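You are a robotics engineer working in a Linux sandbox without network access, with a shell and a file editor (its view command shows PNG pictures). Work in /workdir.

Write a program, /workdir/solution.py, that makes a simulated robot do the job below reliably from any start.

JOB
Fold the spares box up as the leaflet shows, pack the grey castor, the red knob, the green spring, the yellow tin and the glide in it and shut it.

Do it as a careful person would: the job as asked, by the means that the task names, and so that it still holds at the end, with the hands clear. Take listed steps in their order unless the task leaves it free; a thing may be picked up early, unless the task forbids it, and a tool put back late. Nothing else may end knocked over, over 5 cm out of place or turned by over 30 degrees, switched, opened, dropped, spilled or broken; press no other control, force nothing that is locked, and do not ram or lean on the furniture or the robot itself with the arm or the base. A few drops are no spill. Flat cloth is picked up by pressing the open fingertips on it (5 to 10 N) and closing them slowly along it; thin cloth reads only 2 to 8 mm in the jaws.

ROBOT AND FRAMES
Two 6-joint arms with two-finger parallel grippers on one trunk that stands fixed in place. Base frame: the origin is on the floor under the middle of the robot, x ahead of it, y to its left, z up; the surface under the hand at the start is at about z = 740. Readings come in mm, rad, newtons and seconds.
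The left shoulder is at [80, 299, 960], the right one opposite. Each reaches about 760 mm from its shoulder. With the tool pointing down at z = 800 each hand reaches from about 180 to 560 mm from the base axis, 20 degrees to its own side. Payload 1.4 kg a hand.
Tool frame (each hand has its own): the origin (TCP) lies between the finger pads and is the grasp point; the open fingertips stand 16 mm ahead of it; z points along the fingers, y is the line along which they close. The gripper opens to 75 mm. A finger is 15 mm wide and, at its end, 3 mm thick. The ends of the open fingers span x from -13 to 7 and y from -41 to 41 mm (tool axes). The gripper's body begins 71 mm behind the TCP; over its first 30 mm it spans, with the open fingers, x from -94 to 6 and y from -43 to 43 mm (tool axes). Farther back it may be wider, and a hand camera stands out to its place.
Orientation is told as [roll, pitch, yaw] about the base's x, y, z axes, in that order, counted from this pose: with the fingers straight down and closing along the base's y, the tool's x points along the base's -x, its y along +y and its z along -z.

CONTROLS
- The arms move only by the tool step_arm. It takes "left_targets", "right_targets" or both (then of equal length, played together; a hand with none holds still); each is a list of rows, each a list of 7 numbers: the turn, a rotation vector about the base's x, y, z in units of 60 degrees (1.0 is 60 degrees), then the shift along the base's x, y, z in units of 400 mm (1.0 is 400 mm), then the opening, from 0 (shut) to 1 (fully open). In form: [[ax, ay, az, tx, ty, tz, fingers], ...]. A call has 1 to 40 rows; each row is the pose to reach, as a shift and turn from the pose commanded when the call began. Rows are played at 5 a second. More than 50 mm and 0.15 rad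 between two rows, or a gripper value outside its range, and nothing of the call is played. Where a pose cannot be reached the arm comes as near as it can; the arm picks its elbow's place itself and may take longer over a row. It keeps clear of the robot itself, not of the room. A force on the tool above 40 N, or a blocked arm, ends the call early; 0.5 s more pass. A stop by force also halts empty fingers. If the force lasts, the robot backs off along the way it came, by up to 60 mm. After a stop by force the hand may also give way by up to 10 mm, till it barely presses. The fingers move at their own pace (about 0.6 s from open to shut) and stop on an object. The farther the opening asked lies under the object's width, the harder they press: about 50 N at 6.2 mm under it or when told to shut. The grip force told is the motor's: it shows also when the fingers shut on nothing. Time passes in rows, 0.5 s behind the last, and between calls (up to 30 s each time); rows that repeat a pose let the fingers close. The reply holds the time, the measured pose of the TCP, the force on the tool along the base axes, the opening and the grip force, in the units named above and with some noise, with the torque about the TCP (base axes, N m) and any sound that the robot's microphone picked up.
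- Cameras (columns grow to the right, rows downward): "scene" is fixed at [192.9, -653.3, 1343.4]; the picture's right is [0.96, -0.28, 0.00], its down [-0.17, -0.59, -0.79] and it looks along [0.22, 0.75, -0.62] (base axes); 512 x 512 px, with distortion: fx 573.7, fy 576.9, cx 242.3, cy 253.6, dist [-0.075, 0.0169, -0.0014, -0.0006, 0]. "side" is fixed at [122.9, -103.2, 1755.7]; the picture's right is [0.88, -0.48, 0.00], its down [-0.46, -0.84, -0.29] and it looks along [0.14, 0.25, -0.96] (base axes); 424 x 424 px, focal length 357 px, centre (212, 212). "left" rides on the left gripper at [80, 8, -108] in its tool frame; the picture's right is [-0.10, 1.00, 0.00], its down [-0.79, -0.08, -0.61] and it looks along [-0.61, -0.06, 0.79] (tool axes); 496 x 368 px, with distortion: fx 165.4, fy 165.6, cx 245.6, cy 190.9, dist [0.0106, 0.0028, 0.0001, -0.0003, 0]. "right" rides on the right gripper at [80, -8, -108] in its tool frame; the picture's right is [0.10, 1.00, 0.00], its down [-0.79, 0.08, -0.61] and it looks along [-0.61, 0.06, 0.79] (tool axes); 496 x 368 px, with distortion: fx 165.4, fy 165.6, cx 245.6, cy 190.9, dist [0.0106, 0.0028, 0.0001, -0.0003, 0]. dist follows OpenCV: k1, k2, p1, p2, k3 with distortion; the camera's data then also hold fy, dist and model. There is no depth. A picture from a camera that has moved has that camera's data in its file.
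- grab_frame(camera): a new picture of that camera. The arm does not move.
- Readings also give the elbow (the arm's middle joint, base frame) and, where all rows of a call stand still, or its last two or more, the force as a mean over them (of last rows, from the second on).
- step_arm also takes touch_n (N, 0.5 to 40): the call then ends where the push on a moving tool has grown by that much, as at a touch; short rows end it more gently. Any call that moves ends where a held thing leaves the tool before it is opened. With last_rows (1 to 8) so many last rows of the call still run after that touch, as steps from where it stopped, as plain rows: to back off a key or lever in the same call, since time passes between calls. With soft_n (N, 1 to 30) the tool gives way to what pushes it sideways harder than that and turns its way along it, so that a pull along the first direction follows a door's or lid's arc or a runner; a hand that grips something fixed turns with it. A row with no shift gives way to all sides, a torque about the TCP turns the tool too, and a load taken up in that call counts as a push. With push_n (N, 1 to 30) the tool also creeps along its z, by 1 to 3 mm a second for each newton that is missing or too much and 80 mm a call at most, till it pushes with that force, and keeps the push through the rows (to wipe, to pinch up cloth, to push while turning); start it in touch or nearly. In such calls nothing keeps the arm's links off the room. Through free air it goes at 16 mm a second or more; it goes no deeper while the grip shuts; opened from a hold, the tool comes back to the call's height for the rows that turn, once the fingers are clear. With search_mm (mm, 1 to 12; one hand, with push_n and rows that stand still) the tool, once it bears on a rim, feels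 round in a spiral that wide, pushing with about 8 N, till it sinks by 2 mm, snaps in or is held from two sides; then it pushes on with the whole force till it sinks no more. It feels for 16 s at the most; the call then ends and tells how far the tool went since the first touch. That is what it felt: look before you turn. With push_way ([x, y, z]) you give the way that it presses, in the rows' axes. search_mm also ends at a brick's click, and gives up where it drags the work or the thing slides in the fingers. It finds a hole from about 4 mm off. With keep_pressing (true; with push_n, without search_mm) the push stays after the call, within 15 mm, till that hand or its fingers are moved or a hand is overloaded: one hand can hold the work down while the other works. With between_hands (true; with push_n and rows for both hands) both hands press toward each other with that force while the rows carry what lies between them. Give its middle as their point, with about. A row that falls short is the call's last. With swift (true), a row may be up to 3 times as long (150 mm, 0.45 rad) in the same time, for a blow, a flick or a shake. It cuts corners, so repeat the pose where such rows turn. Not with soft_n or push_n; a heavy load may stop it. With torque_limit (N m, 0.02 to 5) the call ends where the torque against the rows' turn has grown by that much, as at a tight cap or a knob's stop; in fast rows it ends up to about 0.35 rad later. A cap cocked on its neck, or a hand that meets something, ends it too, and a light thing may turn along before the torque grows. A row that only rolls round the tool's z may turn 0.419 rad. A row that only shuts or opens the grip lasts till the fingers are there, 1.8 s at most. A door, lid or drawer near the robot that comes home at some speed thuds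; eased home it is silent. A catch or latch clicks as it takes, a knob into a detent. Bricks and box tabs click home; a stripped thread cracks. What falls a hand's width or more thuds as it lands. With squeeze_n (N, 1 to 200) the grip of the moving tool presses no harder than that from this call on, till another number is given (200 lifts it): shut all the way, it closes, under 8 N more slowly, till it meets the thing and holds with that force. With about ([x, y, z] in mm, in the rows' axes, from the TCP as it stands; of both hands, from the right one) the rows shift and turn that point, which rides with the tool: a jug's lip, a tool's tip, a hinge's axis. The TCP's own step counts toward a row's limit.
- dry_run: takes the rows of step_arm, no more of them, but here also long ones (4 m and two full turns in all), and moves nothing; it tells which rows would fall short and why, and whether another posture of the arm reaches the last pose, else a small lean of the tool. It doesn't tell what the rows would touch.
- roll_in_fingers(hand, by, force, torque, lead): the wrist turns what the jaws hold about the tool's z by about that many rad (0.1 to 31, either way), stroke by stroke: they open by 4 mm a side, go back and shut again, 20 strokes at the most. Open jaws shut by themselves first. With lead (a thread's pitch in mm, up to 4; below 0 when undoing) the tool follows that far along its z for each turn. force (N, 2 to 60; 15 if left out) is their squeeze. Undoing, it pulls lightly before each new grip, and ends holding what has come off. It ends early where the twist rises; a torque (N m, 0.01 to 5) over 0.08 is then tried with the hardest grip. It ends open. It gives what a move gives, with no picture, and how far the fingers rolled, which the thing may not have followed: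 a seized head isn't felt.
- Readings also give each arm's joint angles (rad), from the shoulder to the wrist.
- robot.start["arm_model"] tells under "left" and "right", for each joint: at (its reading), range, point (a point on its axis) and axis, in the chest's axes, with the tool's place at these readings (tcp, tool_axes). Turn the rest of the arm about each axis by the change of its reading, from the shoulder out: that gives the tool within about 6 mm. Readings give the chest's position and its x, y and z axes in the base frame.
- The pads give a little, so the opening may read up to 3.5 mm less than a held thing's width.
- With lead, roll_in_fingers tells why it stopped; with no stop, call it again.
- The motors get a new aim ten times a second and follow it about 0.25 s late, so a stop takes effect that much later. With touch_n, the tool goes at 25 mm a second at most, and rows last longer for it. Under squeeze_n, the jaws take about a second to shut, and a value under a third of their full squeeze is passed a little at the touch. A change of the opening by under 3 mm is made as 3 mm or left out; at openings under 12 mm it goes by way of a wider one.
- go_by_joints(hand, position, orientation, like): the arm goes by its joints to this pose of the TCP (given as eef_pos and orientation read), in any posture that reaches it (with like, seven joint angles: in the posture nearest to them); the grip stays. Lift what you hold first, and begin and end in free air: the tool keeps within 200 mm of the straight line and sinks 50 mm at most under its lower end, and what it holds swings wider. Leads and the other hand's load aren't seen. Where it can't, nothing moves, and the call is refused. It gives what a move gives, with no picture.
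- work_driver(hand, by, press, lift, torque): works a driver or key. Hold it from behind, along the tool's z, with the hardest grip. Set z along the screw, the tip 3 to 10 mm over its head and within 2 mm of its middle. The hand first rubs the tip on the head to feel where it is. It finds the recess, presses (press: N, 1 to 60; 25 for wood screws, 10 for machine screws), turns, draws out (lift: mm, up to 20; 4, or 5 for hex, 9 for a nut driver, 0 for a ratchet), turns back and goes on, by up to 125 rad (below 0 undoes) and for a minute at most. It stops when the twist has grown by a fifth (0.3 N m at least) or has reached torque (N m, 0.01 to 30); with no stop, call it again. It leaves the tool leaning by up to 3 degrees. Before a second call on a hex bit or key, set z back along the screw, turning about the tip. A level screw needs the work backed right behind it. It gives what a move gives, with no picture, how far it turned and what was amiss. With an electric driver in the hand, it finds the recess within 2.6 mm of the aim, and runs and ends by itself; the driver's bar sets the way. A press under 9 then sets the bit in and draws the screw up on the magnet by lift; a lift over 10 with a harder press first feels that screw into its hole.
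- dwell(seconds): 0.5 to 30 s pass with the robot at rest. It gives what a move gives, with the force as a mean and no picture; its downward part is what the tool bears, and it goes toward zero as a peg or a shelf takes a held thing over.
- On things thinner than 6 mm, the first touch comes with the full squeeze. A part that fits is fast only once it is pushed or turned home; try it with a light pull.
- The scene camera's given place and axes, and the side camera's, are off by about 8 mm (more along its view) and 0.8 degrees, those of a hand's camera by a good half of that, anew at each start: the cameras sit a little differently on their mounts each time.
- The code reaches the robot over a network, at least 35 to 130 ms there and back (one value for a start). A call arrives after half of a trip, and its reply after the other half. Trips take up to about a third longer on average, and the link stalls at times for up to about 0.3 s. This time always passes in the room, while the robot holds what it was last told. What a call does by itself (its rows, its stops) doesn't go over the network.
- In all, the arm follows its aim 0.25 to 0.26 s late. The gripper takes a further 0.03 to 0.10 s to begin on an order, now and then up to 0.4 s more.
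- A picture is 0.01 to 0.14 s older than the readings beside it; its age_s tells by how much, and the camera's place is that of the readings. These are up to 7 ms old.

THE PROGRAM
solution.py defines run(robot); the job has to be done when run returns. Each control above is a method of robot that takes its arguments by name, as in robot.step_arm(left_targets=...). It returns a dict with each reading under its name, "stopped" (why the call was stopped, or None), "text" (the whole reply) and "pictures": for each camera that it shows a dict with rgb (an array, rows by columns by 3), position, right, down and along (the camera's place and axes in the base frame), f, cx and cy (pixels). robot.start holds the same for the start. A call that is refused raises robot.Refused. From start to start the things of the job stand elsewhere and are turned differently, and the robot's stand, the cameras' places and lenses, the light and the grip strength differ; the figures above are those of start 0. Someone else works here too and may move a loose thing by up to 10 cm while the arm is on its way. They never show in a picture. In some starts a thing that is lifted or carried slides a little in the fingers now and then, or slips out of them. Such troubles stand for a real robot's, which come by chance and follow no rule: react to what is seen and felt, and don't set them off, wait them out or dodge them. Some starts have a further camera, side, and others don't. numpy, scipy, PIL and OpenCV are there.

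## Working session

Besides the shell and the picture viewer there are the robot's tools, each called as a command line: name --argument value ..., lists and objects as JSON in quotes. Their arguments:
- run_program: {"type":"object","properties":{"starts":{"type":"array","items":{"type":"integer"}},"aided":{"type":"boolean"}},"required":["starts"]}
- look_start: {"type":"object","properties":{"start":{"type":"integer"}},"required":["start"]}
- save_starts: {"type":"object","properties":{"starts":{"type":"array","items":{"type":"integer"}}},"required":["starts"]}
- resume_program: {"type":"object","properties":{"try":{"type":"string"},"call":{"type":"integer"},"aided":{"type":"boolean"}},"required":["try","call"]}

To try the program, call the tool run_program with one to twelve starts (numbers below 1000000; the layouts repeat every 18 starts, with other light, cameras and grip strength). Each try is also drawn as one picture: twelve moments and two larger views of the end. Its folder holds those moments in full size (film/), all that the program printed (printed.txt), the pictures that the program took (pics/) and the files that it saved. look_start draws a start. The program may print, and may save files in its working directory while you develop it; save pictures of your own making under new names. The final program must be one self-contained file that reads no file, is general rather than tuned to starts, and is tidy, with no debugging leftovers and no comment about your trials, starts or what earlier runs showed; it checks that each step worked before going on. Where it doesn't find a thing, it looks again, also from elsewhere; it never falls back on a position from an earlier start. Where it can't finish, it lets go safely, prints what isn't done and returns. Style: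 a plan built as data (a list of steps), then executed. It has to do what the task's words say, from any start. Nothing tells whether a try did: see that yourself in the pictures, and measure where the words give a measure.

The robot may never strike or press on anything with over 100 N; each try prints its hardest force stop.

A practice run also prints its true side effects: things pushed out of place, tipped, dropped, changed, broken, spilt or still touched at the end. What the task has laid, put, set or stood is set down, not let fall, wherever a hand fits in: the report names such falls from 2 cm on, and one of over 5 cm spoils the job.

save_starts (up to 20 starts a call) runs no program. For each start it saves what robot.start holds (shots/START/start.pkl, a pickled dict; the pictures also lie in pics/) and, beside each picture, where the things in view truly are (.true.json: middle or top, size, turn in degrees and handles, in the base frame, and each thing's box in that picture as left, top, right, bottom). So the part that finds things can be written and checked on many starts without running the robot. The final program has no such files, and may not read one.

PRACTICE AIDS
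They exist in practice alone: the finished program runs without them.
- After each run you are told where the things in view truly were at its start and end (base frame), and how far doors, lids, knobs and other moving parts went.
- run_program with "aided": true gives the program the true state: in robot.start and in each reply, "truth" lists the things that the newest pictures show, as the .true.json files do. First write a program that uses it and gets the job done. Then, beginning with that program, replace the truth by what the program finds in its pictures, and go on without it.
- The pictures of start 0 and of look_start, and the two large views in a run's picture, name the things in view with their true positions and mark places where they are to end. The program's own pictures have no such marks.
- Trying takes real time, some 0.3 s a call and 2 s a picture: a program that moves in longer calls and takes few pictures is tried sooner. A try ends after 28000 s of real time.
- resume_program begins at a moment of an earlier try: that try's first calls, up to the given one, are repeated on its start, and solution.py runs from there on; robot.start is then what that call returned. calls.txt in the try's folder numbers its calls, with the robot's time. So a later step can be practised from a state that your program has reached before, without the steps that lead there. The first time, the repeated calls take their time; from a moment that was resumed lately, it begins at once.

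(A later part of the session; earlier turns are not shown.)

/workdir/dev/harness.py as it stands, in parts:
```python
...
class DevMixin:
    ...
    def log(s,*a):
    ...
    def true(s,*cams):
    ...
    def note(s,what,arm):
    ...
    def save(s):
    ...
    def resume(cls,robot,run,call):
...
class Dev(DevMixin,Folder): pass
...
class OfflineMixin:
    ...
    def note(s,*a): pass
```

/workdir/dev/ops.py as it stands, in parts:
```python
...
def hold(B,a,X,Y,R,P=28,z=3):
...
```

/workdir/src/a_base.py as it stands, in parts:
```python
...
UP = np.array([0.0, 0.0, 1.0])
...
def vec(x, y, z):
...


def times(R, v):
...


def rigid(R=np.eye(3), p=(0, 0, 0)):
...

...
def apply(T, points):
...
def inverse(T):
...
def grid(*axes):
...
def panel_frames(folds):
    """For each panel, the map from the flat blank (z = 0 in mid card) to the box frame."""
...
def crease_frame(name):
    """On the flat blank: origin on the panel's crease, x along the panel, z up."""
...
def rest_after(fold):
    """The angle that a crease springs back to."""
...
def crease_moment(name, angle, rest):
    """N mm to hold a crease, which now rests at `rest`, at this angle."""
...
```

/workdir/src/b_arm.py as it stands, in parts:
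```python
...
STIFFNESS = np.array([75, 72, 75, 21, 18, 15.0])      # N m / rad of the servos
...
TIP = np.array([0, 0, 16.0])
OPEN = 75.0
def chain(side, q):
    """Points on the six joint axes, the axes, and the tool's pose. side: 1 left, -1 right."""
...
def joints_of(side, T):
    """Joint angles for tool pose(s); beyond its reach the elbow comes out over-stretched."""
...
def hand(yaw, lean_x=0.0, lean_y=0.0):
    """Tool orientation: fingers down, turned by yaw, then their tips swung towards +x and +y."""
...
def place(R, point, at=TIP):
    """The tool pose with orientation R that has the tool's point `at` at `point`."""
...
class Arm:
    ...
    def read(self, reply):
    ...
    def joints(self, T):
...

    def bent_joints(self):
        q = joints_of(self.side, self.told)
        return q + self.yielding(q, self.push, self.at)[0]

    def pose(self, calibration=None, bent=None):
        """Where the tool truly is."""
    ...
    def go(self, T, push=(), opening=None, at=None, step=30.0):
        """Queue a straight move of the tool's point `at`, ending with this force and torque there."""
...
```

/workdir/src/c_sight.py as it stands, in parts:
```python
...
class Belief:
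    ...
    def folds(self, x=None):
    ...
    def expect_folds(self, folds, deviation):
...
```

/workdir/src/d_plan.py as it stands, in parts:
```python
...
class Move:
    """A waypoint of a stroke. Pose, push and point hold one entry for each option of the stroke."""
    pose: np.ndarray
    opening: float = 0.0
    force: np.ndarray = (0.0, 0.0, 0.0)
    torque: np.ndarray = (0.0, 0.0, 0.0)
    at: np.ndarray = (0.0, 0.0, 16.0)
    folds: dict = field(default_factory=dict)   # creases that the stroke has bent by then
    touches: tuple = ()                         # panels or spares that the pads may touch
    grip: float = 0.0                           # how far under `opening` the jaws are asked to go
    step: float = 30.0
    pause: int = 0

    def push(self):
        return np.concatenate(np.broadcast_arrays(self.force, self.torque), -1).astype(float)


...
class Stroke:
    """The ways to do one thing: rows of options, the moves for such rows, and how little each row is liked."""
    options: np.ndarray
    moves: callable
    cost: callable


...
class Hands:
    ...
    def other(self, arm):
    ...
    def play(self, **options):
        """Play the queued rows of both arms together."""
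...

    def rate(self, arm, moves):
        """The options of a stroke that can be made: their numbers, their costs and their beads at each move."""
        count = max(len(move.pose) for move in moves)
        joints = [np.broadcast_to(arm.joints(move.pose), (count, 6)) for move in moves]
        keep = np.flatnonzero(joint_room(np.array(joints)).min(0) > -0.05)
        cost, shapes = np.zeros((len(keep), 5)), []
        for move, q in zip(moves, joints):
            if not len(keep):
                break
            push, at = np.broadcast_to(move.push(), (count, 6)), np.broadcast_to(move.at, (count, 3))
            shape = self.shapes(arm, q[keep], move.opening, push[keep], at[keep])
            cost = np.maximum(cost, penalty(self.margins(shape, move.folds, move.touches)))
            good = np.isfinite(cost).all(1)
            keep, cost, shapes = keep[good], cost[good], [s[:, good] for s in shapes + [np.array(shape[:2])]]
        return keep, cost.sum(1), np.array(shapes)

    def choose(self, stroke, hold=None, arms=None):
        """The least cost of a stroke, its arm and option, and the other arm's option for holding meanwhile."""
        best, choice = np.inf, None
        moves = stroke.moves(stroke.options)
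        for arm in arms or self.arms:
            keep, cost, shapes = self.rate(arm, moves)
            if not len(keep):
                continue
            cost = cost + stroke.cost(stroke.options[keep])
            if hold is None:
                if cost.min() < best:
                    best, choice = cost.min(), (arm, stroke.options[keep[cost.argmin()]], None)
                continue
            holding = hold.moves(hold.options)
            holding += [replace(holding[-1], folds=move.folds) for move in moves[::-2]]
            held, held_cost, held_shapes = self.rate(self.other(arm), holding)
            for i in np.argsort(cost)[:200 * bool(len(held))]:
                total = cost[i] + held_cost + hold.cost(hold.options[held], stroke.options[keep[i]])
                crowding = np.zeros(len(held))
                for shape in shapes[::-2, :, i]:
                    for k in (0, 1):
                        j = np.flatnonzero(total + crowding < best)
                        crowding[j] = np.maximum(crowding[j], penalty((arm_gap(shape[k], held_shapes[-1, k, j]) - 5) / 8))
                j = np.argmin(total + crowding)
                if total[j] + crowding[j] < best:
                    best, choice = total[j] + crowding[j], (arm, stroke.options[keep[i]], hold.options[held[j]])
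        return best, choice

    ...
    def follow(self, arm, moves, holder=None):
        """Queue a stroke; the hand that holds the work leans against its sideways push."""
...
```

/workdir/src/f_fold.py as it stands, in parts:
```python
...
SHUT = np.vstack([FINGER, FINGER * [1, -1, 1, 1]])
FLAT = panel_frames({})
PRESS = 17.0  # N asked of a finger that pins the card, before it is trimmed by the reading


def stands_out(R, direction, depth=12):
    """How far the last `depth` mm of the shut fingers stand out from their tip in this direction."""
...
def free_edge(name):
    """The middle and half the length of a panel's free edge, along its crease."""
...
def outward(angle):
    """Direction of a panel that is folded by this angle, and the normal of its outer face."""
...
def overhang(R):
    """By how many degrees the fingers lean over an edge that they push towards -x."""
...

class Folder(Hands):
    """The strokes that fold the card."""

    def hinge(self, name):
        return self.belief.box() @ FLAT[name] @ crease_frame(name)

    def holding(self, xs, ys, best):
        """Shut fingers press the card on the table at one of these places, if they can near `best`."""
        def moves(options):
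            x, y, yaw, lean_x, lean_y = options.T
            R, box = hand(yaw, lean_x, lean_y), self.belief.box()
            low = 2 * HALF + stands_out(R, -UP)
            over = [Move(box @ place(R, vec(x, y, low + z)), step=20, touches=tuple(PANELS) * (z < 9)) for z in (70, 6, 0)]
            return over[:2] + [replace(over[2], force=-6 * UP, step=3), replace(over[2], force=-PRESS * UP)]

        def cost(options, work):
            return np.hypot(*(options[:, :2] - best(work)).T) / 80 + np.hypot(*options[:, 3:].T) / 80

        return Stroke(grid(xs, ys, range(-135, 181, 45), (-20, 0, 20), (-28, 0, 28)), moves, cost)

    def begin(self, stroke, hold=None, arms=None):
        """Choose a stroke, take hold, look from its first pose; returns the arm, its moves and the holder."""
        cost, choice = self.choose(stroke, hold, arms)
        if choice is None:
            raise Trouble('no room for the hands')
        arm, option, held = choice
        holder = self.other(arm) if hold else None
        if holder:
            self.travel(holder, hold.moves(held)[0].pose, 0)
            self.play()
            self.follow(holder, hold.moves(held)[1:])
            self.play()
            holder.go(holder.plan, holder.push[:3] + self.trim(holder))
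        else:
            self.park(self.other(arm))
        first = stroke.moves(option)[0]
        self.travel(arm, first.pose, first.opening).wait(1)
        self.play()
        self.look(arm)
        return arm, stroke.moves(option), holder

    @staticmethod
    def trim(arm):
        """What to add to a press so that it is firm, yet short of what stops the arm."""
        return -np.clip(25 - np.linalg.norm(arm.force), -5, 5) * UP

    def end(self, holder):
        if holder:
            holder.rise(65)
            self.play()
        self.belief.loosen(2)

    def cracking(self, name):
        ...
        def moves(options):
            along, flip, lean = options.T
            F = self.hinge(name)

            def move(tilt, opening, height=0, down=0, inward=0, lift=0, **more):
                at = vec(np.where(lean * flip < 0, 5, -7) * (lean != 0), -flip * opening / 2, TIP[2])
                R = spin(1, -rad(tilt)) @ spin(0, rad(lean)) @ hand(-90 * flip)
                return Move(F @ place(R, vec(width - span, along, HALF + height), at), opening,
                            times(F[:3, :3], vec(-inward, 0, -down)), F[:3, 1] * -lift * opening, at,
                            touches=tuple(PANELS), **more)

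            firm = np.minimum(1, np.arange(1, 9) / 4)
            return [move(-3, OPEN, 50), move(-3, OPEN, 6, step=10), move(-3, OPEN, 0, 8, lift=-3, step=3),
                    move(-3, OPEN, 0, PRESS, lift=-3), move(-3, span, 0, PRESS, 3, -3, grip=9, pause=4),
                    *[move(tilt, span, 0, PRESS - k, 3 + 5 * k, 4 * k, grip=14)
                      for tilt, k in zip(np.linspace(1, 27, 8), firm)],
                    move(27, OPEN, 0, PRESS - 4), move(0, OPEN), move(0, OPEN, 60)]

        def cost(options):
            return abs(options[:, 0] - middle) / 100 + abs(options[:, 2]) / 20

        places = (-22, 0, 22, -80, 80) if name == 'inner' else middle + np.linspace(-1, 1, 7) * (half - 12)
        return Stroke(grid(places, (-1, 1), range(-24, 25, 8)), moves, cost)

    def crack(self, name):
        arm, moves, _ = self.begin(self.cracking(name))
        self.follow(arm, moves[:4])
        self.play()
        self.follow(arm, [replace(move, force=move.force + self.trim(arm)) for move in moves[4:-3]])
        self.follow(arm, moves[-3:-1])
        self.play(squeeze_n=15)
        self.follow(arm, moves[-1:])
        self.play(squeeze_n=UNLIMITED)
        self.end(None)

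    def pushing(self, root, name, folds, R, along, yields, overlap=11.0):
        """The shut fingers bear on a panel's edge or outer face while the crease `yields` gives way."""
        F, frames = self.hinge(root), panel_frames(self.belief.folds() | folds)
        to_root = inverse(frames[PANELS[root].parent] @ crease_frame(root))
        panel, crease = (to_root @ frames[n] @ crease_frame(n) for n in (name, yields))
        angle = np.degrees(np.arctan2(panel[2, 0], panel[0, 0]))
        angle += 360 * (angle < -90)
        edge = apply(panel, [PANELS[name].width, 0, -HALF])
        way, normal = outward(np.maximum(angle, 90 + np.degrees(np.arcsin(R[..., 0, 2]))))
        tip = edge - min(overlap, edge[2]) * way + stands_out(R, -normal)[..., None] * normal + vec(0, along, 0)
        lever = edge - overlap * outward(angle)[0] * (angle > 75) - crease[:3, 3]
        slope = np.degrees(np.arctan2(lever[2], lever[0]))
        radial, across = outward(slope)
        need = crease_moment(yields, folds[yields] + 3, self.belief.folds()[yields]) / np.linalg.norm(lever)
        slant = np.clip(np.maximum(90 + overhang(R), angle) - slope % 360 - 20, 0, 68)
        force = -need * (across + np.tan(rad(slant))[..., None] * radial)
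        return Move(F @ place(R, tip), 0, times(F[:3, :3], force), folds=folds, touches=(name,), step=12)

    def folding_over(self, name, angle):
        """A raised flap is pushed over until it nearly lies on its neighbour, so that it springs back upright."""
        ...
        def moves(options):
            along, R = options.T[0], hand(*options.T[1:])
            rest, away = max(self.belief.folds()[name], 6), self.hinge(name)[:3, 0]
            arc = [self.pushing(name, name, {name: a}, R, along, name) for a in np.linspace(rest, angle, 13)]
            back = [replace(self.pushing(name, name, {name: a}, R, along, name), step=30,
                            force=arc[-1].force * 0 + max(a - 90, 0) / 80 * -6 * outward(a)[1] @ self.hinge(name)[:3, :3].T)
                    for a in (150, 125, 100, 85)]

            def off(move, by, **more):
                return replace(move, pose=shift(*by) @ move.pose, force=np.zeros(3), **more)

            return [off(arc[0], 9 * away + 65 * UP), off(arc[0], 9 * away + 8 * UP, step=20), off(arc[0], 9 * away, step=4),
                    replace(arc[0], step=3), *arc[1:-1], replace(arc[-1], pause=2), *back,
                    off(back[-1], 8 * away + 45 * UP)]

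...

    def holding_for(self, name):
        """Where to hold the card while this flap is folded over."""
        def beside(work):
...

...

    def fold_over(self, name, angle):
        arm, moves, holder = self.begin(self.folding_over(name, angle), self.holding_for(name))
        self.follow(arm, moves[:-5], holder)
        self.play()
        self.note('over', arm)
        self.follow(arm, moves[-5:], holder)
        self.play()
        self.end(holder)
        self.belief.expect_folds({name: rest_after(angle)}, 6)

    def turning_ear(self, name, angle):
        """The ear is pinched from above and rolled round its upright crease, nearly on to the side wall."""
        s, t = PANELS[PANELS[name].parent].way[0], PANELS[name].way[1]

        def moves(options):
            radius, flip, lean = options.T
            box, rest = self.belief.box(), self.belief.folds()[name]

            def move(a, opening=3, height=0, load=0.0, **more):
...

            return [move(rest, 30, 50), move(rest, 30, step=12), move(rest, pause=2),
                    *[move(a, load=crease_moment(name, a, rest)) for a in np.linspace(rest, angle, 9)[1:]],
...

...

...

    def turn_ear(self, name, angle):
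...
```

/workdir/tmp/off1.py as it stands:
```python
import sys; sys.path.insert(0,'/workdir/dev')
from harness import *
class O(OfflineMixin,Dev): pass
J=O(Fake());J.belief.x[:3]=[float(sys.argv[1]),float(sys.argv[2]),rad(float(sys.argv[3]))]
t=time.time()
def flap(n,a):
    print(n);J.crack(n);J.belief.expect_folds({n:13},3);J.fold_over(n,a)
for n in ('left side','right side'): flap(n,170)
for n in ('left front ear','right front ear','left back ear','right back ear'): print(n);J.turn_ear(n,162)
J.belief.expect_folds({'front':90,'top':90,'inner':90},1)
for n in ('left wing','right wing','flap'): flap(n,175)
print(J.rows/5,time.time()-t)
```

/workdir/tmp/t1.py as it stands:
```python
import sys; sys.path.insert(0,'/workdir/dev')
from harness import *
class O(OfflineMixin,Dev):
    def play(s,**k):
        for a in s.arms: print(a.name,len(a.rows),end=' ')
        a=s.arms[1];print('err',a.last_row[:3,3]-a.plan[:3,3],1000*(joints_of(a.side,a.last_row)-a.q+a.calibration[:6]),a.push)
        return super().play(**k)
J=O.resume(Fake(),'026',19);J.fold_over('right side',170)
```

```bash
cd /workdir; cat > tmp/t2.py <<'E'
import sys; sys.path.insert(0,'/workdir/dev')
from harness import *
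D=pickle.load(open(glob.glob('runs/027*/D.pkl')[0],'rb'))
for ok,f,A,t0,t1,F in sorted(D,key=lambda d:gap(d[2],d[3])[0]):
    print(ok,f,'%.0f %.2f'%gap(A,t0),(1000*(joints_of(-1,A)-joints_of(-1,t0))).round(),F if ok>0 else '','%.0f'%gap(t1,t0)[0])
E
python3 tmp/t2.py
```

```text
1 [  3.9  -1.5 -13.8] 35 0.08 [-37.  86. -10. -62. -76.  -8.] [-5.4  2.6 22.2] 1
1 [  0.8   3.6 -11.2] 36 0.08 [  17.  149. -105.   32.    1.    2.] [-1.5 -4.2 19. ] 3
-1 [  8.   -3.8 -23.3] 37 0.04 [-23. 114.  16. -98.   2.   5.]  2
1 [  4.3   4.8 -15.7] 44 0.07 [ 30.  86.  33. -52. -15.  12.] [-3.3 -6.7 20.2] 3
1 [  0.8   3.  -12.3] 45 0.14 [ 21. 135. -56.  60. -38. -23.] [-3.4 -1.6 22.6] 3
1 [  6.    5.5 -17.4] 46 0.08 [ 26. 105.  18. -92. -67.  15.] [-9.7 -5.2 29.9] 2
1 [  1.7   0.8 -10.5] 47 0.06 [  3.  91.  12. -61. -40. -10.] [-4.4 -1.2 16.2] 1
1 [  2.6  -4.7 -16.3] 49 0.12 [-29. 143. -45.  16.  36.  -1.] [-5.3  6.3 26.6] 2
1 [  3.3  -0.2 -16.8] 52 0.10 [ -1.  98.  50. -52.  20.   7.] [-6.3 -2.3 29. ] 3
1 [ -2.7   3.9 -12.6] 58 0.13 [ 17.  96.  57. -29. -16.  -1.] [-0.8 -3.9 21.8] 3
1 [  5.5  -3.8 -20. ] 58 0.05 [ -19.  115.    8. -158.   34.  -19.] [ 1.4  2.6 20.6] 4
1 [ -1.   -1.  -19.4] 59 0.05 [ -23.  134.    1. -112.  -36.  -18.] [ 4.3  2.5 24.8] 2
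1 [  3.7  -5.4 -15.8] 62 0.11 [-53. 118.  15. -38. -46. -20.] [-7.4  8.5 25.7] 3
1 [  6.3   1.6 -21.7] 63 0.13 [   8.  101.    4. -207.  -82.    9.] [-4.7 -0.3 20.9] 2
1 [  0.7  -2.5 -16.6] 63 0.06 [ -22.  104.   52. -123.   56.   -1.] [ 5.   0.8 22.3] 3
1 [ -2.5   3.7 -13.6] 63 0.14 [ 15. 137.   7.  -3. -16. -19.] [ 0.7 -4.1 21. ] 3
1 [ -2.9   2.8 -11. ] 66 0.15 [ 13.  86.  75. -19. -41. -18.] [ 1.2 -3.6 23.2] 3
1 [ -2.9  -3.3 -11.1] 67 0.18 [-20. 107.  36.  13.  86.   0.] [ 1.9  2.2 19.4] 4
1 [ -2.5  -4.7 -20.8] 68 0.15 [-38. 151.  17. -24.  78. -39.] [ 5.2  2.4 30.4] 6
1 [ -2.2   2.6 -17.4] 68 0.18 [ 16. 123.  45.  10. -33.  13.] [-0.5  0.3 29. ] 8
1 [ -4.4   0.7 -13.1] 68 0.24 [-17. 132.   1.  95. -61.   0.] [-0.7  2.9 25.1] 5
1 [  3.8   2.2 -21.6] 70 0.11 [ 10. 180. -67. -69. -92. -36.] [-0.2 -0.7 26.8] 2
1 [  3.1  -3.2 -22.3] 74 0.13 [-32. 157.  11. -55.  75. -43.] [-4.6  0.1 30.5] 6
1 [ -3.8  -1.4 -12.4] 74 0.21 [ -9.  96.  55.  50.  81. -20.] [ 0.2 -0.8 20.6] 2
1 [ -4.2   2.1 -12.8] 74 0.22 [17. 99. 64. 57. -0. -0.] [ 0.  -3.8 25.4] 5
1 [  3.    3.1 -20.3] 76 0.19 [  12.  163.  -33.  -16. -151.   -1.] [-5.3  0.  29.3] 4
1 [  2.8   5.2 -22.1] 77 0.24 [  12.  153.  -11.   23. -169.    1.] [-4.1 -2.9 30.6] 6
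1 [  5.6  -0.2 -25.8] 80 0.16 [ -1. 202. -36.  -7. -50.  33.] [-6.7  1.9 35.6] 6
1 [ -3.7  -5.2 -23.8] 80 0.23 [-47. 182.  17.  29.   5. -25.] [ 3.1  5.7 33.6] 8
1 [ -4.1  -5.5 -19.3] 87 0.25 [-31. 130.  76.  42.  37. -13.] [ 1.3  6.6 28.1] 8
1 [ -1.7  -3.7 -16.3] 88 0.22 [-46. 150.  29.  42.   3. -24.] [-3.6  2.7 27.6] 5
1 [ -4.7  -0.8 -16.3] 89 0.29 [-24. 149.  30. 113.  -4. -16.] [-2.7 -0.5 35. ] 9
1 [  4.1   3.7 -24.9] 91 0.15 [  12.  185.    6.  -97. -112.  -15.] [-3.3 -2.2 29.4] 7
-1 [  1.8   2.7 -24.6] 94 0.31 [ 13. 189. -31. 134. 106. -47.]  3
1 [  1.2   7.9 -23.4] 99 0.19 [ 59. 159.  69. -56.  60.  -8.] [  0.1 -10.   29.8] 6
1 [ -8.3   4.  -23.6] 99 0.30 [ 14. 174.  88.  36. -36.  -1.] [ 6.1 -4.8 34.3] 9
1 [ -8.   -5.7 -24.1] 100 0.24 [-45. 178.  63. -42. 153. -46.] [10.4  0.1 31.4] 9
1 [ -5.4   2.4 -20.4] 109 0.31 [  10.  157.   80.   52. -108.   21.] [ 1.3  0.1 27. ] 10
1 [  6.4   8.5 -25.3] 109 0.17 [  78.  174.   63. -109.   76.   35.] [ -3.5 -14.   29.6] 9
1 [  1.2  -6.9 -21.4] 110 0.27 [-50. 151.  62.  -0. 165. -23.] [-4.8  3.5 31.8] 9
1 [ -3.7  -5.2 -20.7] 124 0.36 [-27. 184.  46. 105. 153. -21.] [-1.1  0.4 34.9] 11
0 [ -5.1   6.1 -23. ] 137 0.40 [  34.  275.  -71.  159. -175.   18.]  2
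0 [ -1.4   8.6 -25.6] 138 0.31 [ 61. 203. 100.   6.  14.   1.]  1
0 [ -4.6   5.2 -24.8] 145 0.40 [ 48. 198.  99.  76. 129. -10.]  5
0 [ -6.9   2.2 -24.8] 151 0.40 [ 12. 206. 128.  68. -40.  -1.]  2
```

```bash
cd /workdir; sed -i 's/a=s.arms\[1\];print/a=s.arms[0];print/' tmp/t1.py; python3 tmp/t1.py; ls runs/026_start4/ runs/026_start4/film runs/026_start4/pics
```

```text
19 choose 1.86 ('right', array([-30.6,   0. ,  12. ,  20. ]), array([  5., -30.,  45.,  20., -28.])) 1.9s
left 16 right 0 err [-5.6 -6.4 -7.1] [ 6.1  0.   4.9 -6.3 -5.2  6.7] [0. 0. 0. 0. 0. 0.]
left 10 right 0 err [-62.   57.5 -86.9] [  6.1 118.5  71.7 109.9  61.1 -22.6] [ -0.  -0. -17.   0.   0.   0.]
left 2 right 34 err [ -80.6   78.2 -105.2] [  6.1 153.5  91.3 144.1  79.5 -31.2] [ -0.  -0. -22.   0.   0.   0.]
left 30 right 30 err [ -72.6   78.3 -103.7] [ -3.9 150.8  86.5 134.8  89.9 -29.2] [  1.1   0.  -22.    0.    0.    0. ]
left 7 right 7 err [ -80.6   78.2 -105.2] [  6.1 153.5  91.3 144.1  79.5 -31.2] [ -0.  -0. -22.   0.   0.   0.]
left 8 right 0 err [ 0.8 -8.5  5.8] [  0.5 -21.2  -9.1   3.7  -5.    3.6] [0. 0. 0. 0. 0. 0.]
runs/026_start4/:
calls.txt
film
film.png
pics
printed.txt
solution.py
state19.pkl
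v013.jpg
v023.jpg

runs/026_start4/film:
00_11s.png
01_11s.png
02_11s.png
03_19s.png
04_25s.png
05_25s.png
06_25s.png
07_31s.png
08_41s.png
09_49s.png
10_49s.png
11_49s.png

runs/026_start4/pics:
015_scene.json
015_scene.png
017_right.json
017_right.png
023_left.json
023_left.png
024_right.json
024_right.png
025_scene.json
025_scene.png
031_right.json
031_right.png
```

```bash
cd /workdir; python3 - <<'E'
s=open('src/b_arm.py').read()
s=s.replace('''    def bent_joints(self):''','''    def firmest(self, T, at=TIP):
        """The hardest press downwards that does not take the aim so far off that the arm counts as blocked."""
        P, Z, tool = chain(self.side, self.joints(T))
        speed = np.cross(Z, apply(tool, at)[..., None, :] - P)
        give = np.sum(speed * speed[..., 2:] / STIFFNESS[:, None], -2) * 1e-3
        return np.minimum(19, 88 / np.linalg.norm(give, axis=-1))

    def bent_joints(self):''')
open('src/b_arm.py','w').write(s)
s=open('src/d_plan.py').read()
s=s.replace('''        moves = stroke.moves(stroke.options)
        for arm in arms or self.arms:
''','''        for arm in arms or self.arms:
            moves = stroke.moves(arm, stroke.options)
''').replace("hold.moves(hold.options)","hold.moves(self.other(arm), hold.options)")
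s=s.replace("    pause: int = 0\n","    pause: int = 0\n    cost: np.ndarray = 0.0                      # how little each option is liked\n")
s=s.replace("            cost = cost + stroke.cost(stroke.options[keep])\n","")
s=s.replace("        return keep, cost.sum(1), np.array(shapes)","        return keep, cost.sum(1) + np.broadcast_to(sum(move.cost for move in moves), count)[keep], np.array(shapes)")
s=s.replace("hold.cost(hold.options[held], stroke.options[keep[i]])","hold.mismatch(hold.options[held], stroke.options[keep[i]])")
s=s.replace("holding += [replace(holding[-1], folds=move.folds)","holding += [replace(holding[-1], folds=move.folds, cost=0)")
s=s.replace('''    """The ways to do one thing: rows of options, the moves for such rows, and how little each row is liked."""
    options: np.ndarray
    moves: callable
    cost: callable''','''    """The ways to do one thing: rows of options, and an arm's moves for such rows."""
    options: np.ndarray
    moves: callable
    mismatch: callable = None  # of a hold: how badly each row suits the working hand's option''')
open('src/d_plan.py','w').write(s)
s=open('src/f_fold.py').read()
s=s.replace("def moves(options)","def moves(arm, options)").replace("hold.moves(held)","hold.moves(holder, held)").replace("stroke.moves(option)","stroke.moves(arm, option)")
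s=s.replace("PRESS = 17.0  # N asked of a finger that pins the card, before it is trimmed by the reading\n","")
s=s.replace("            holder.go(holder.plan, holder.push[:3] + self.trim(holder))\n","")
i=s.index("    @staticmethod");j=s.index("    def end(self");s=s[:i]+s[j:]
s=s.replace('''            return over[:2] + [replace(over[2], force=-6 * UP, step=3), replace(over[2], force=-PRESS * UP)]

        def cost(options, work):
            return np.hypot(*(options[:, :2] - best(work)).T) / 80 + np.hypot(*options[:, 3:].T) / 80
''','''            press = arm.firmest(over[2].pose)
            return [*over[:2], replace(over[2], force=-5 * UP, step=3),
                    replace(over[2], force=vec(0, 0, -press), cost=np.hypot(lean_x, lean_y) / 80 + (19 - press) / 5)]

        def mismatch(options, work):
            return np.hypot(*(options[:, :2] - best(work)).T) / 80
''').replace("(-28, 0, 28)), moves, cost)","(-28, 0, 28)), moves, mismatch)")
s=s.replace('''            return [move(-3, OPEN, 50), move''','''            press = arm.firmest(move(0, OPEN).pose, move(0, OPEN).at)
            cost = abs(along - middle) / 100 + abs(lean) / 20 + (19 - press) / 3
            return [move(-3, OPEN, 50, cost=cost), move''').replace("PRESS","press")
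s=s.replace('''        def cost(options):
            return abs(options[:, 0] - middle) / 100 + abs(options[:, 2]) / 20

''','')
s=s.replace("self.follow(arm, [replace(move, force=move.force + self.trim(arm)) for move in moves[4:-3]])\n        self.follow(arm, moves[-3:-1])","self.follow(arm, moves[4:-1])")
s=s.replace("self.follow(arm, moves[:4])\n        self.play()\n        self.follow(arm, moves[4:-1])","self.follow(arm, moves[:-1])")
s=s.replace('''        def cost(options):
            over = np.maximum(overhang(hand(*options.T[1:])) + 5, 0)
            return abs(options[:, 0] - middle) / 150 + (over / 18) ** 2 + np.hypot(*options[:, 2:].T) / 80

''','')
s=s.replace("            return [off(arc[0], 9 * away + 65 * UP), ","            cost = abs(along - middle) / 150 + (np.maximum(overhang(R) + 5, 0) / 18) ** 2 + np.hypot(*options.T[2:]) / 80\n            return [off(arc[0], 9 * away + 65 * UP, cost=cost), ")
s=s.replace('''        def cost(options):
            return abs(options[:, 0] - 44) / 30 + (options[:, 1] < 0) * 0.3 + abs(options[:, 2]) / 20

''','').replace("return [move(rest, 30, 50), ","cost = abs(radius - 44) / 30 + (flip < 0) * 0.3 + abs(lean) / 20\n            return [move(rest, 30, 50, cost=cost), ")
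s=s.replace(", moves, cost)",", moves)")
open('src/f_fold.py','w').write(s)
E
python3 tmp/off1.py 380 -38 2; python3 tmp/off1.py 350 -38 2
cat > solution.py <<'E'
import sys; sys.path.insert(0,'/workdir/dev')
from harness import *
def run(robot):
    J=Dev.resume(robot,'020',11)
    for n in ('right side','left side'):
        J.crack(n);J.belief.expect_folds({n:12},4);J.log('cracked',J.true('left','right','scene'));J.save()
        J.fold_over(n,168);J.log('folded',J.true('left','right','scene'));J.save()
    for n in ('left front ear','right front ear','left back ear','right back ear'):
        J.turn_ear(n,162);J.log('ear',J.true('left','right','scene'));J.save()
E
```

```text
left side
0 choose 0.07 ('left', array([ 0., -1.,  0.]), None) 0.2s
0 choose 5.17 ('right', array([ 61.3,  90. ,  12. , -20. ]), array([ -5., -62., -45., -20., -28.])) 1.6s
right side
0 choose 0.51 ('right', array([-20.4,   1. ,   0. ]), None) 0.1s
0 choose 1.59 ('right', array([-30.6, -60. ,   0. ,  20. ]), array([-25., -30., -90.,  20.,   0.])) 1.8s
left front ear
0 choose 1.34 ('right', array([44.,  1.,  0.]), array([  0.,  40.,   0.,   0., -28.])) 0.7s
right front ear
0 choose 1.32 ('right', array([44., -1.,  0.]), array([  0.,  40.,  45.,   0., -28.])) 0.8s
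left back ear
0 choose 3.07 ('right', array([44.,  1.,  0.]), array([ 50., 165.,  90., -20., -28.])) 0.8s
right back ear
0 choose 1.25 ('left', array([44., -1.,  0.]), array([  0., -40., -45.,   0.,  28.])) 1.0s
left wing
0 choose 0.05 ('left', array([-217.,   -1.,    0.]), None) 0.2s
0 choose 3.24 ('right', array([-197.3,  -90. ,    0. ,  -20. ]), array([  0., 200.,  90., -20., -28.])) 1.6s
right wing
0 choose 0.0 ('left', array([217.,   1.,   0.]), None) 0.2s
0 choose 1.69 ('left', array([217.,   0.,   0., -20.]), array([-30., 142., -45.,   0.,   0.])) 1.0s
flap
0 choose 0.01 ('left', array([0., 1., 0.]), None) 0.1s
0 choose 1.42 ('left', array([ 31.7, -90. , -24. ,   0. ]), array([-60., 160., -45.,   0.,   0.])) 1.1s
325.4 14.095893383026123
left side
0 choose inf None 0.0sTraceback (most recent call last):
  File "/workdir/tmp/off1.py", line 8, in <module>
    for n in ('left side','right side'): flap(n,170)
                                         ~~~~^^^^^^^
  File "/workdir/tmp/off1.py", line 7, in flap
    print(n);J.crack(n);J.belief.expect_folds({n:13},3);J.fold_over(n,a)
             ~~~~~~~^^^
  File "/workdir/src/f_fold.py", line 110, in crack
    arm, moves, _ = self.begin(self.cracking(name))
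                    ~~~~~~~~~~^^^^^^^^^^^^^^^^^^^^^
  File "/workdir/src/f_fold.py", line 59, in begin
    raise Trouble('no room for the hands')
a_base.Trouble: no room for the hands
```

resume_program --try "020_start4" --call 11 --aided true

```text
start 4: the program crashed; ended at 98 s after 33 calls; force stops 1, the hardest at 40 N; side effects: spares pack is still touched; picture: runs/028_start4/film.png
truly, at the start (base frame, mm): spares box middle [380.0, -38.0, 741.0], turned 2.0 degrees; grey castor middle [300.0, -300.0, 760.0], turned -85.0 degrees; spares box inside top [380.0, -37.0, 743.0], turned 2.0 degrees; red knob middle [263.0, -222.0, 756.0], turned -17.0 degrees; green spring middle [606.0, -134.0, 753.0], turned 162.0 degrees; yellow tin middle [490.0, 369.0, 751.0], turned 37.0 degrees; glide middle [667.0, 225.0, 760.0], turned 63.0 degrees; spares box wall top middle [386.0, -171.0, 741.0], turned to -0.0 degrees (shut 90.0, open 0.0); spares box front wall middle [384.0, -142.0, 741.0], turned to -0.0 degrees (shut 90.0, open 0.0); spares box inner wall middle [387.0, -201.0, 741.0], turned to -0.0 degrees (shut 90.0, open 0.0); spares box left front ear middle [262.0, -146.0, 741.0], turned to -0.0 degrees (shut 90.0, open 0.0); grey castor wheels middle [277.0, -302.0, 760.0], turned to -0.0 degrees (shut 0.0, open 360.0); spares box right front ear middle [507.0, -136.0, 741.0], turned to -0.0 degrees (shut 90.0, open 0.0); spares box left side middle [257.0, -43.0, 741.0], turned to 0.0 degrees (shut 90.0, open 0.0); spares box left lid wing middle [260.0, 162.0, 741.0], turned to 0.0 degrees (shut 90.0, open 0.0); spares box lid middle [373.0, 163.0, 741.0], turned to 0.0 degrees (shut 90.0, open 0.0)
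truly, at the end (base frame, mm): spares box middle [381.0, -39.0, 741.0], turned 2.0 degrees; grey castor middle [300.0, -300.0, 760.0], turned -85.0 degrees; spares box inside top [381.0, -37.0, 743.0], turned 2.0 degrees; red knob middle [263.0, -222.0, 756.0], turned -17.0 degrees; green spring middle [606.0, -134.0, 753.0], turned 162.0 degrees; yellow tin middle [490.0, 369.0, 751.0], turned 37.0 degrees; glide middle [667.0, 225.0, 760.0], turned 63.0 degrees; spares box back wall middle [377.0, 65.0, 742.0], turned to 0.1 degrees (shut 90.0, open 0.0); spares box left side middle [269.0, -43.0, 763.0], turned to 55.5 degrees (shut 90.0, open 0.0); spares box front wall middle [385.0, -142.0, 742.0], turned to 0.0 degrees (shut 90.0, open 0.0); spares box left front ear middle [273.0, -145.0, 763.0], turned to -0.0 degrees (shut 90.0, open 0.0); spares box right side middle [483.0, -35.0, 768.0], turned to 77.6 degrees (shut 90.0, open 0.0); spares box left back ear middle [265.0, 60.0, 763.0], turned to 0.1 degrees (shut 90.0, open 0.0); spares box wall top middle [386.0, -172.0, 742.0], turned to -0.0 degrees (shut 90.0, open 0.0); spares box right back ear middle [484.0, 68.0, 766.0], turned to -10.2 degrees (shut 90.0, open 0.0); spares box inner wall middle [387.0, -201.0, 742.0], turned to -0.0 degrees (shut 90.0, open 0.0)
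truly, parts that move: spares box wall top turns from 90 (shut) to 0 (open) degrees: -0 at the start, -0 to -0 on the way, -0 at the end; spares box front wall turns from 90 (shut) to 0 (open) degrees: -0 at the start, -0 to -0 on the way, 0 at the end; spares box inner wall turns from 90 (shut) to 0 (open) degrees: -0 at the start, -0 to -0 on the way, -0 at the end; spares box left front ear turns from 90 (shut) to 0 (open) degrees: -0 at the start, -0 to -0 on the way, -0 at the end; grey castor wheels turns from 0 (shut) to 360 (open) degrees: -0 at the start, -0 to -0 on the way, -0 at the end; spares box right front ear turns from 90 (shut) to 0 (open) degrees: -0 at the start, -10.3 to -0 on the way, -10.2 at the end; spares box left side turns from 90 (shut) to 0 (open) degrees: 0 at the start, 0 to 55.5 on the way, 55.5 at the end; spares box left lid wing turns from 90 (shut) to 0 (open) degrees: 0 at the start, 0 to 0 on the way, 0 at the end
11 choose 0.31 ('right', array([0., 1., 0.]), None) 0.1s
18 cracked 381.0 -38.0 741.0 2.0 0 Rside=11
18 saved t 24.1
18 choose 2.12 ('left', array([ 61.3,  60. ,   0. , -20. ]), array([-25.,  30., 135.,  20.,   0.])) 1.8s
26 over [67.1 55.6 26.1] plan [56.1 61.3 13.9] w 0.0 F [ 2.3  3.3 17.7] 381.0 -38.0 741.0 2.0 0 Rbe=-28 Rside=147
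31 folded 381.0 -38.0 741.0 2.0 0 Rbe=-10 Rfe=-10 Rside=78
31 saved t 56.0
31 choose 0.05 ('left', array([ 0., -1.,  0.]), None) 0.2s
39 cracked 381.0 -38.0 741.0 2.0 0 Lside=11
39 saved t 76.9
39 choose 3.4 ('right', array([  0., -90.,   0., -20.]), array([ -5.,  30.,   0.,   0., -28.])) 1.4s
44 !! stopped in row 31 (right hand): the force on the tool passed its limit at 40 N (the readings are from after the stop); the commanded pose is now the measured one ['stopped in row 31 (right hand): the force on the tool passed its limit at 40 N (the readings are from after the stop); the commanded pose is now the measured one']
Traceback (most recent call last):
  File "solution.py", line 7, in run
    J.fold_over(n,168);J.log('folded',J.true('left','right','scene'));J.save()
    ~~~~~~~~~~~^^^^^^^
  File "/workdir/src/f_fold.py", line 172, in fold_over
    self.play()
    ~~~~~~~~~^^
  File "/workdir/src/d_plan.py", line 90, in play
    raise Trouble(f'a move was cut short: {reply["stopped"] or "out of reach"}')
a_base.Trouble: a move was cut short: stopped in row 31 (right hand): the force on the tool passed its limit at 40 N (the readings are from after the stop); the commanded pose is now the measured one
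```

```bash
cd /workdir; ls runs/028_start4/film runs/028_start4/pics | tr '\n' ' '; python3 - <<'E'
import cv2,glob,numpy as np
im=cv2.imread('runs/028_start4/film.png')[600:]
a=cv2.imread(sorted(glob.glob('runs/028_start4/film/*'))[-1]);print(a.shape)
v=cv2.imread(sorted(glob.glob('runs/028_start4/v*.jpg'))[-1])
cv2.imwrite('tmp/a.png',np.vstack([im,np.hstack([cv2.resize(a,(500,500)),cv2.resize(v,(780,500))])]))
E
```

```text
runs/028_start4/film: 00_11s.png 01_11s.png 02_24s.png 03_35s.png 04_51s.png 05_52s.png 06_61s.png 07_69s.png 08_77s.png 09_83s.png 10_98s.png 11_98s.png  runs/028_start4/pics: 015_scene.json 015_scene.png 017_right.json 017_right.png 021_left.json 021_left.png 022_right.json 022_right.png 023_scene.json 023_scene.png 030_left.json 030_left.png 033_left.json 033_left.png 034_scene.json 034_scene.png 037_left.json 037_left.png 038_right.json 038_right.png 039_scene.json 039_scene.png 044_left.json 044_left.png 048_left.json 048_left.png 049_right.json 049_right.png 050_scene.json 050_scene.png 056_right.json 056_right.png (400, 640, 3)
```

View /workdir/tmp/a.png

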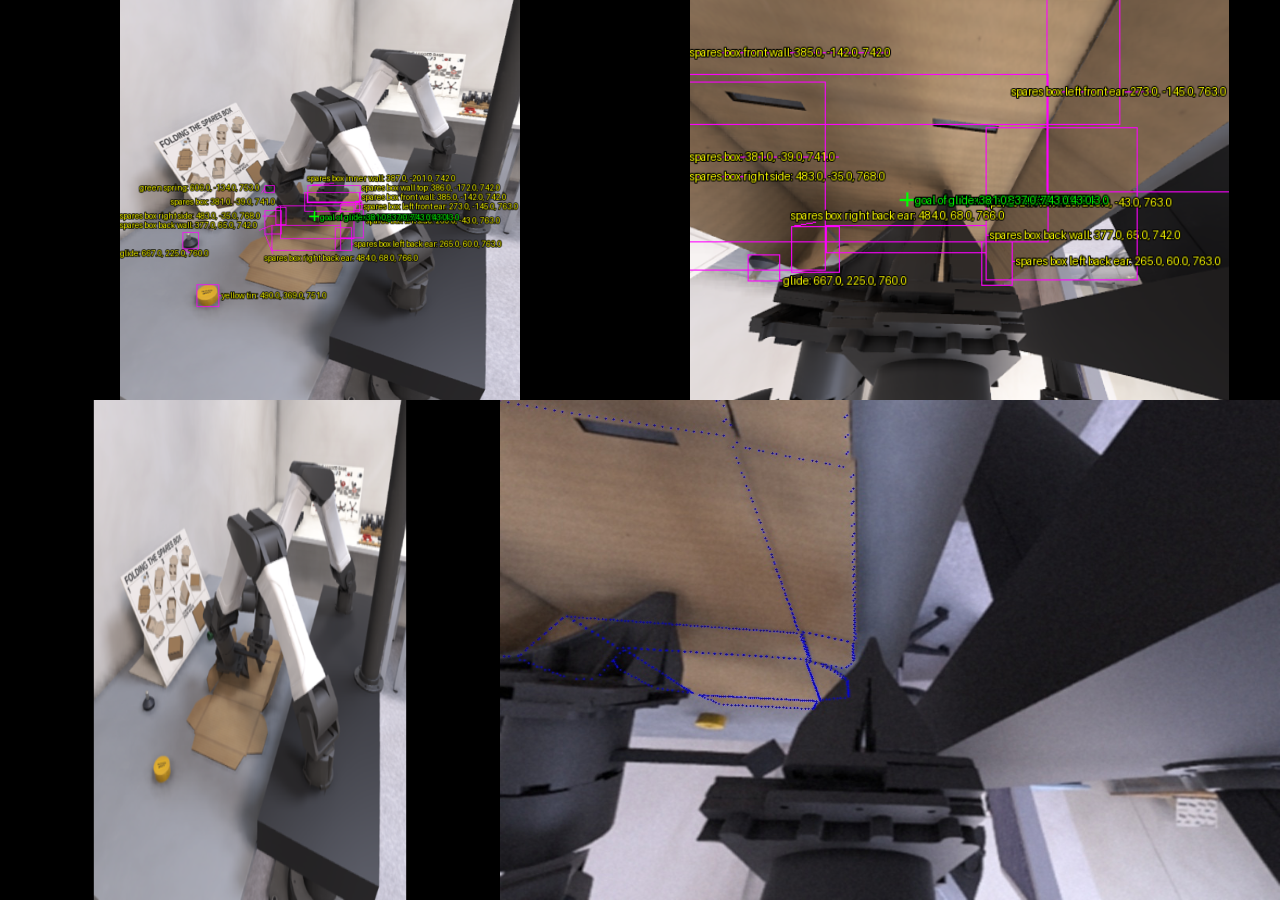

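```bash
cd /workdir; cat > solution.py <<'E'
import sys; sys.path.insert(0,'/workdir/dev')
from harness import *
def run(robot):
    J=Dev.resume(robot,'028',39);n='left side'
    arm,moves,holder=J.begin(J.folding_over(n,168),J.holding_for(n));J.save()
    F=J.hinge(n)
    for a,b in ((0,3),(3,4),(4,6),(6,8),(8,10),(10,12),(12,14),(14,16)):
        J.follow(arm,moves[a:b],holder);J.play()
        p=apply(inverse(F)@arm.pose(),TIP);q=apply(inverse(F)@arm.plan,TIP)
        J.log(b,round(moves[b-1].folds[n]),p,q,'r %.0f %.0f'%(np.hypot(p[0],p[2]),np.hypot(q[0],q[2])),F[:3,:3].T@arm.force,F[:3,:3].T@arm.push[:3],J.true(arm.name,'scene'))
E
```

```text
(no output)
```

resume_program --try "028_start4" --call 39 --aided true

```text
start 4: the program ran to its end; ended at 105 s after 28 calls; force stops 0; side effects: spares pack is still touched; picture: runs/029_start4/film.png
truly, at the start (base frame, mm): spares box middle [380.0, -38.0, 741.0], turned 2.0 degrees; grey castor middle [300.0, -300.0, 760.0], turned -85.0 degrees; spares box inside top [380.0, -37.0, 743.0], turned 2.0 degrees; red knob middle [263.0, -222.0, 756.0], turned -17.0 degrees; green spring middle [606.0, -134.0, 753.0], turned 162.0 degrees; yellow tin middle [490.0, 369.0, 751.0], turned 37.0 degrees; glide middle [667.0, 225.0, 760.0], turned 63.0 degrees; spares box wall top middle [386.0, -171.0, 741.0], turned to -0.0 degrees (shut 90.0, open 0.0); spares box front wall middle [384.0, -142.0, 741.0], turned to -0.0 degrees (shut 90.0, open 0.0); spares box inner wall middle [387.0, -201.0, 741.0], turned to -0.0 degrees (shut 90.0, open 0.0); spares box left front ear middle [262.0, -146.0, 741.0], turned to -0.0 degrees (shut 90.0, open 0.0); grey castor wheels middle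 [277.0, -302.0, 760.0], turned to -0.0 degrees (shut 0.0, open 360.0); spares box right front ear middle [507.0, -136.0, 741.0], turned to -0.0 degrees (shut 90.0, open 0.0); spares box left side middle [257.0, -43.0, 741.0], turned to 0.0 degrees (shut 90.0, open 0.0); spares box left lid wing middle [260.0, 162.0, 741.0], turned to 0.0 degrees (shut 90.0, open 0.0); spares box lid middle [373.0, 163.0, 741.0], turned to 0.0 degrees (shut 90.0, open 0.0)
truly, at the end (base frame, mm): spares box middle [381.0, -39.0, 741.0], turned 2.0 degrees; grey castor middle [300.0, -300.0, 760.0], turned -85.0 degrees; spares box inside top [381.0, -37.0, 743.0], turned 2.0 degrees; red knob middle [263.0, -222.0, 756.0], turned -17.0 degrees; green spring middle [606.0, -134.0, 753.0], turned 162.0 degrees; yellow tin middle [490.0, 369.0, 751.0], turned 37.0 degrees; glide middle [667.0, 225.0, 760.0], turned 63.0 degrees; spares box back wall middle [377.0, 65.0, 741.0], turned to 0.2 degrees (shut 90.0, open 0.0); spares box left side middle [269.0, -43.0, 763.0], turned to 55.7 degrees (shut 90.0, open 0.0); spares box front wall middle [385.0, -142.0, 742.0], turned to 0.0 degrees (shut 90.0, open 0.0); spares box left front ear middle [273.0, -145.0, 763.0], turned to -0.0 degrees (shut 90.0, open 0.0); spares box right side middle [483.0, -35.0, 768.0], turned to 77.6 degrees (shut 90.0, open 0.0); spares box left back ear middle [266.0, 60.0, 763.0], turned to 0.1 degrees (shut 90.0, open 0.0); spares box right back ear middle [484.0, 68.0, 766.0], turned to -10.2 degrees (shut 90.0, open 0.0); spares box wall top middle [386.0, -172.0, 742.0], turned to -0.0 degrees (shut 90.0, open 0.0); spares box inner wall middle [387.0, -201.0, 742.0], turned to -0.0 degrees (shut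 90.0, open 0.0)
truly, parts that move: spares box wall top turns from 90 (shut) to 0 (open) degrees: -0 at the start, -0 to -0 on the way, -0 at the end; spares box front wall turns from 90 (shut) to 0 (open) degrees: -0 at the start, -0 to -0 on the way, 0 at the end; spares box inner wall turns from 90 (shut) to 0 (open) degrees: -0 at the start, -0 to -0 on the way, -0 at the end; spares box left front ear turns from 90 (shut) to 0 (open) degrees: -0 at the start, -0 to -0 on the way, -0 at the end; grey castor wheels turns from 0 (shut) to 360 (open) degrees: -0 at the start, -0 to -0 on the way, -0 at the end; spares box right front ear turns from 90 (shut) to 0 (open) degrees: -0 at the start, -10.3 to -0 on the way, -10.2 at the end; spares box left side turns from 90 (shut) to 0 (open) degrees: 0 at the start, 0 to 110.6 on the way, 55.7 at the end; spares box left lid wing turns from 90 (shut) to 0 (open) degrees: 0 at the start, 0 to 0 on the way, 0 at the end
39 choose 3.4 ('right', array([  0., -90.,   0., -20.]), array([ -5.,  30.,   0.,   0., -28.])) 1.5s
43 saved t 90.6
46 3 12 [67.7  0.6  2.1] [67.5  0.  -0. ] r 68 67 [-0.1  2.3  6.2] [0. 0. 0.] 381.0 -38.0 741.0 2.0 0 Lside=11 Rbe=-10 Rside=78
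49 4 12 [57.1 -1.4  1.8] [58.5  0.  -0. ] r 57 58 [3.5 2.6 2. ] [-1.7  0.   0.4] 381.0 -38.0 741.0 2.0 0 Lside=11 Rbe=-10 Rside=78
52 6 38 [48.7 -1.2 24.6] [49.   0.  20.4] r 55 53 [ 5.4 -0.9 -3.8] [-8.3  0.   0.7] 381.0 -38.0 741.0 2.0 0 Lside=38 Rbe=-10 Rside=78
55 8 64 [28.8 -1.3 40.6] [30.9  0.  36.1] r 50 48 [ 4.5 -0.9 -0.8] [-6.8  0.   0.5] 381.0 -38.0 741.0 2.0 0 Lside=66 Rbe=-10 Rside=78
58 10 90 [-10.5  -2.1  50.5] [ 7.7  0.  42.2] r 52 43 [ 4.8  0.5 -0.6] [-8.9  0.   0.3] 381.0 -39.0 741.0 2.0 0 Lside=111 Rbe=-10 Rside=78
61 12 116 [-51.6  -3.4  46.7] [-14.    0.   40.1] r 70 42 [3.2 1.9 1.3] [-9.1  0.  -4. ] 381.0 -39.0 741.0 2.0 0 Lside=56 Rbe=-10 Rside=78
64 14 142 [-55.4   5.1  21.6] [-30.5   0.   29.5] r 59 42 [2.4 0.8 1. ] [-7.1  0.  -8.5] 381.0 -39.0 741.0 2.0 0 Lside=56 Rbe=-10 Rside=78
67 16 168 [-50.  10.   6.] [-40.5   0.   12.3] r 50 42 [3.  2.1 9.2] [ -2.9  -0.  -11.7] 381.0 -39.0 741.0 2.0 0 Lside=56 Rbe=-10 Rside=78
```

```bash
cd /workdir; python3 - <<'E'
s=open('src/f_fold.py').read()
i=s.index("    def pushing(");j=s.index("    def holding_for")
s=s[:i]+'''    def pushing(self, root, name, folds, R, along, yields, overlap, share=0.85):
        """The shut fingers bear on a panel's edge or outer face while the crease `yields` gives way."""
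        F, frames = self.hinge(root), panel_frames(self.belief.folds() | folds)
        to_root = inverse(frames[PANELS[root].parent] @ crease_frame(root))
        panel, crease = (to_root @ frames[n] @ crease_frame(n) for n in (name, yields))
        angle = (np.degrees(np.arctan2(panel[2, 0], panel[0, 0])) + 90) % 360 - 90
        edge = apply(panel, [PANELS[name].width, 0, -HALF])
        way, normal = outward(np.maximum(angle, 90 + np.degrees(np.arcsin(R[..., 0, 2]))))
        tip = edge - min(overlap, edge[2] + 1) * way + stands_out(R, -normal)[..., None] * normal + vec(0, along, 0)
        lever = edge - overlap * outward(angle)[0] * (angle > 85) - crease[:3, 3]
        slope = (np.degrees(np.arctan2(lever[2], lever[0])) + 90) % 360 - 90
        radial, across = outward(slope)
        need = share * crease_moment(yields, folds[yields] + 3, self.belief.folds()[yields]) / np.linalg.norm(lever)
        slant = np.clip(90 + overhang(R) - slope - 10, 15, 68)
        force = -need * (across + np.tan(rad(slant))[..., None] * radial)
        return Move(F @ place(R, tip), 0, times(F[:3, :3], force), folds=folds, touches=(name,), step=12)

    def folding_over(self, name, angle):
        """A raised flap is pushed over until it nearly lies on its neighbour, so that it springs back upright."""
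        middle, half = free_edge(name)

        def moves(arm, options):
            along, R = options.T[0], hand(*options.T[1:])
            rest, away = max(self.belief.folds()[name], 6), self.hinge(name)[:3, 0]

            def at(a, overlap=14, share=0.85):
                return self.pushing(name, name, {name: a}, R, along, name, overlap, share)

            cost = abs(along - middle) / 150 + (np.maximum(overhang(R) + 5, 0) / 18) ** 2 + np.hypot(*options.T[2:]) / 80
            first = at(rest)
            approach = [clear(first, 9 * away + 65 * UP, cost=cost), clear(first, 9 * away + 8 * UP, step=20),
                        clear(first, 9 * away, step=4), replace(first, step=3)]
            if rest < 25:
                approach += [at(a, 10) for a in (22, 35, 48, 62)] + [at(45, 10, 0.3), clear(at(28, 10), 4 * away),
                                                                   clear(at(28, 15), 4 * away, step=4)]
            return [*approach, *map(at, np.linspace(max(rest, 28) + 8, angle, 11)),
                    *[at(a, share=(a - 90) / 100) for a in (145, 115, 90)], clear(at(80), 8 * away + 45 * UP)]

        options = grid(middle + np.linspace(-1, 1, 5) * (half - 12), range(-90, 91, 30), (-24, -12, 0, 12), (-20, 0, 20))
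        return Stroke(options[overhang(hand(*options.T[1:])) < 24], moves)

    def felt_fold(self, arm, name):
        """The angle to which the fingertips have pushed a flap, or nan if they are off it."""
        near = SHUT[SHUT[:, 2] > 0]
        x, _, z = apply(inverse(self.hinge(name)) @ arm.pose(), near[:, :3]).T
        radius = np.hypot(x, z)
        angles = np.degrees(np.arctan2(z, x) + np.arcsin(np.minimum((near[:, 3] + HALF) / radius, 1)))
        return max(angles[radius < PANELS[name].width + 1], default=np.nan)

'''+s[j:]
i=s.index("    def fold_over(");j=s.index("    def turning_ear")
s=s[:i]+'''    def fold_over(self, name, angle):
        arm, moves, holder = self.begin(self.folding_over(name, angle), self.holding_for(name))
        self.follow(arm, moves[:-5], holder)
        last = moves[-5]
        for _ in range(5):
            self.follow(arm, [last], holder)
            self.play()
            felt = self.felt_fold(arm, name)
            self.note(f'over {felt:.0f} {last.force}', arm)
            if not felt < angle - 2.5 or last.force[2] < -21:
                break
            last = replace(last, force=last.force - min(0.3 * (angle - felt) + 1, 4) * UP)
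        self.follow(arm, moves[-4:], holder)
        self.play()
        self.end(holder)
        self.belief.expect_folds({name: rest_after(angle)}, 6)

'''+s[j:]
s=s.replace('''class Folder(''','''def clear(move, offset, **more):
    """A waypoint beside another, with no push."""
    return replace(move, pose=rigid(p=offset) @ move.pose, force=np.zeros(3), torque=np.zeros(3), **more)


class Folder(''')
open('src/f_fold.py','w').write(s)
E
cat > solution.py <<'E'
import sys; sys.path.insert(0,'/workdir/dev')
from harness import *
def run(robot):
    J=Dev.resume(robot,'028',39);J.belief.expect_folds({'right side':78},2)
    for n in ('left side','right side'):
        J.fold_over(n,168);J.log('folded',J.true('left','right','scene'));J.save()
    for n in ('left front ear','right front ear','left back ear','right back ear'):
        J.turn_ear(n,162);J.log('ear',J.true('left','right','scene'));J.save()
E
```

```text
(no output)
```

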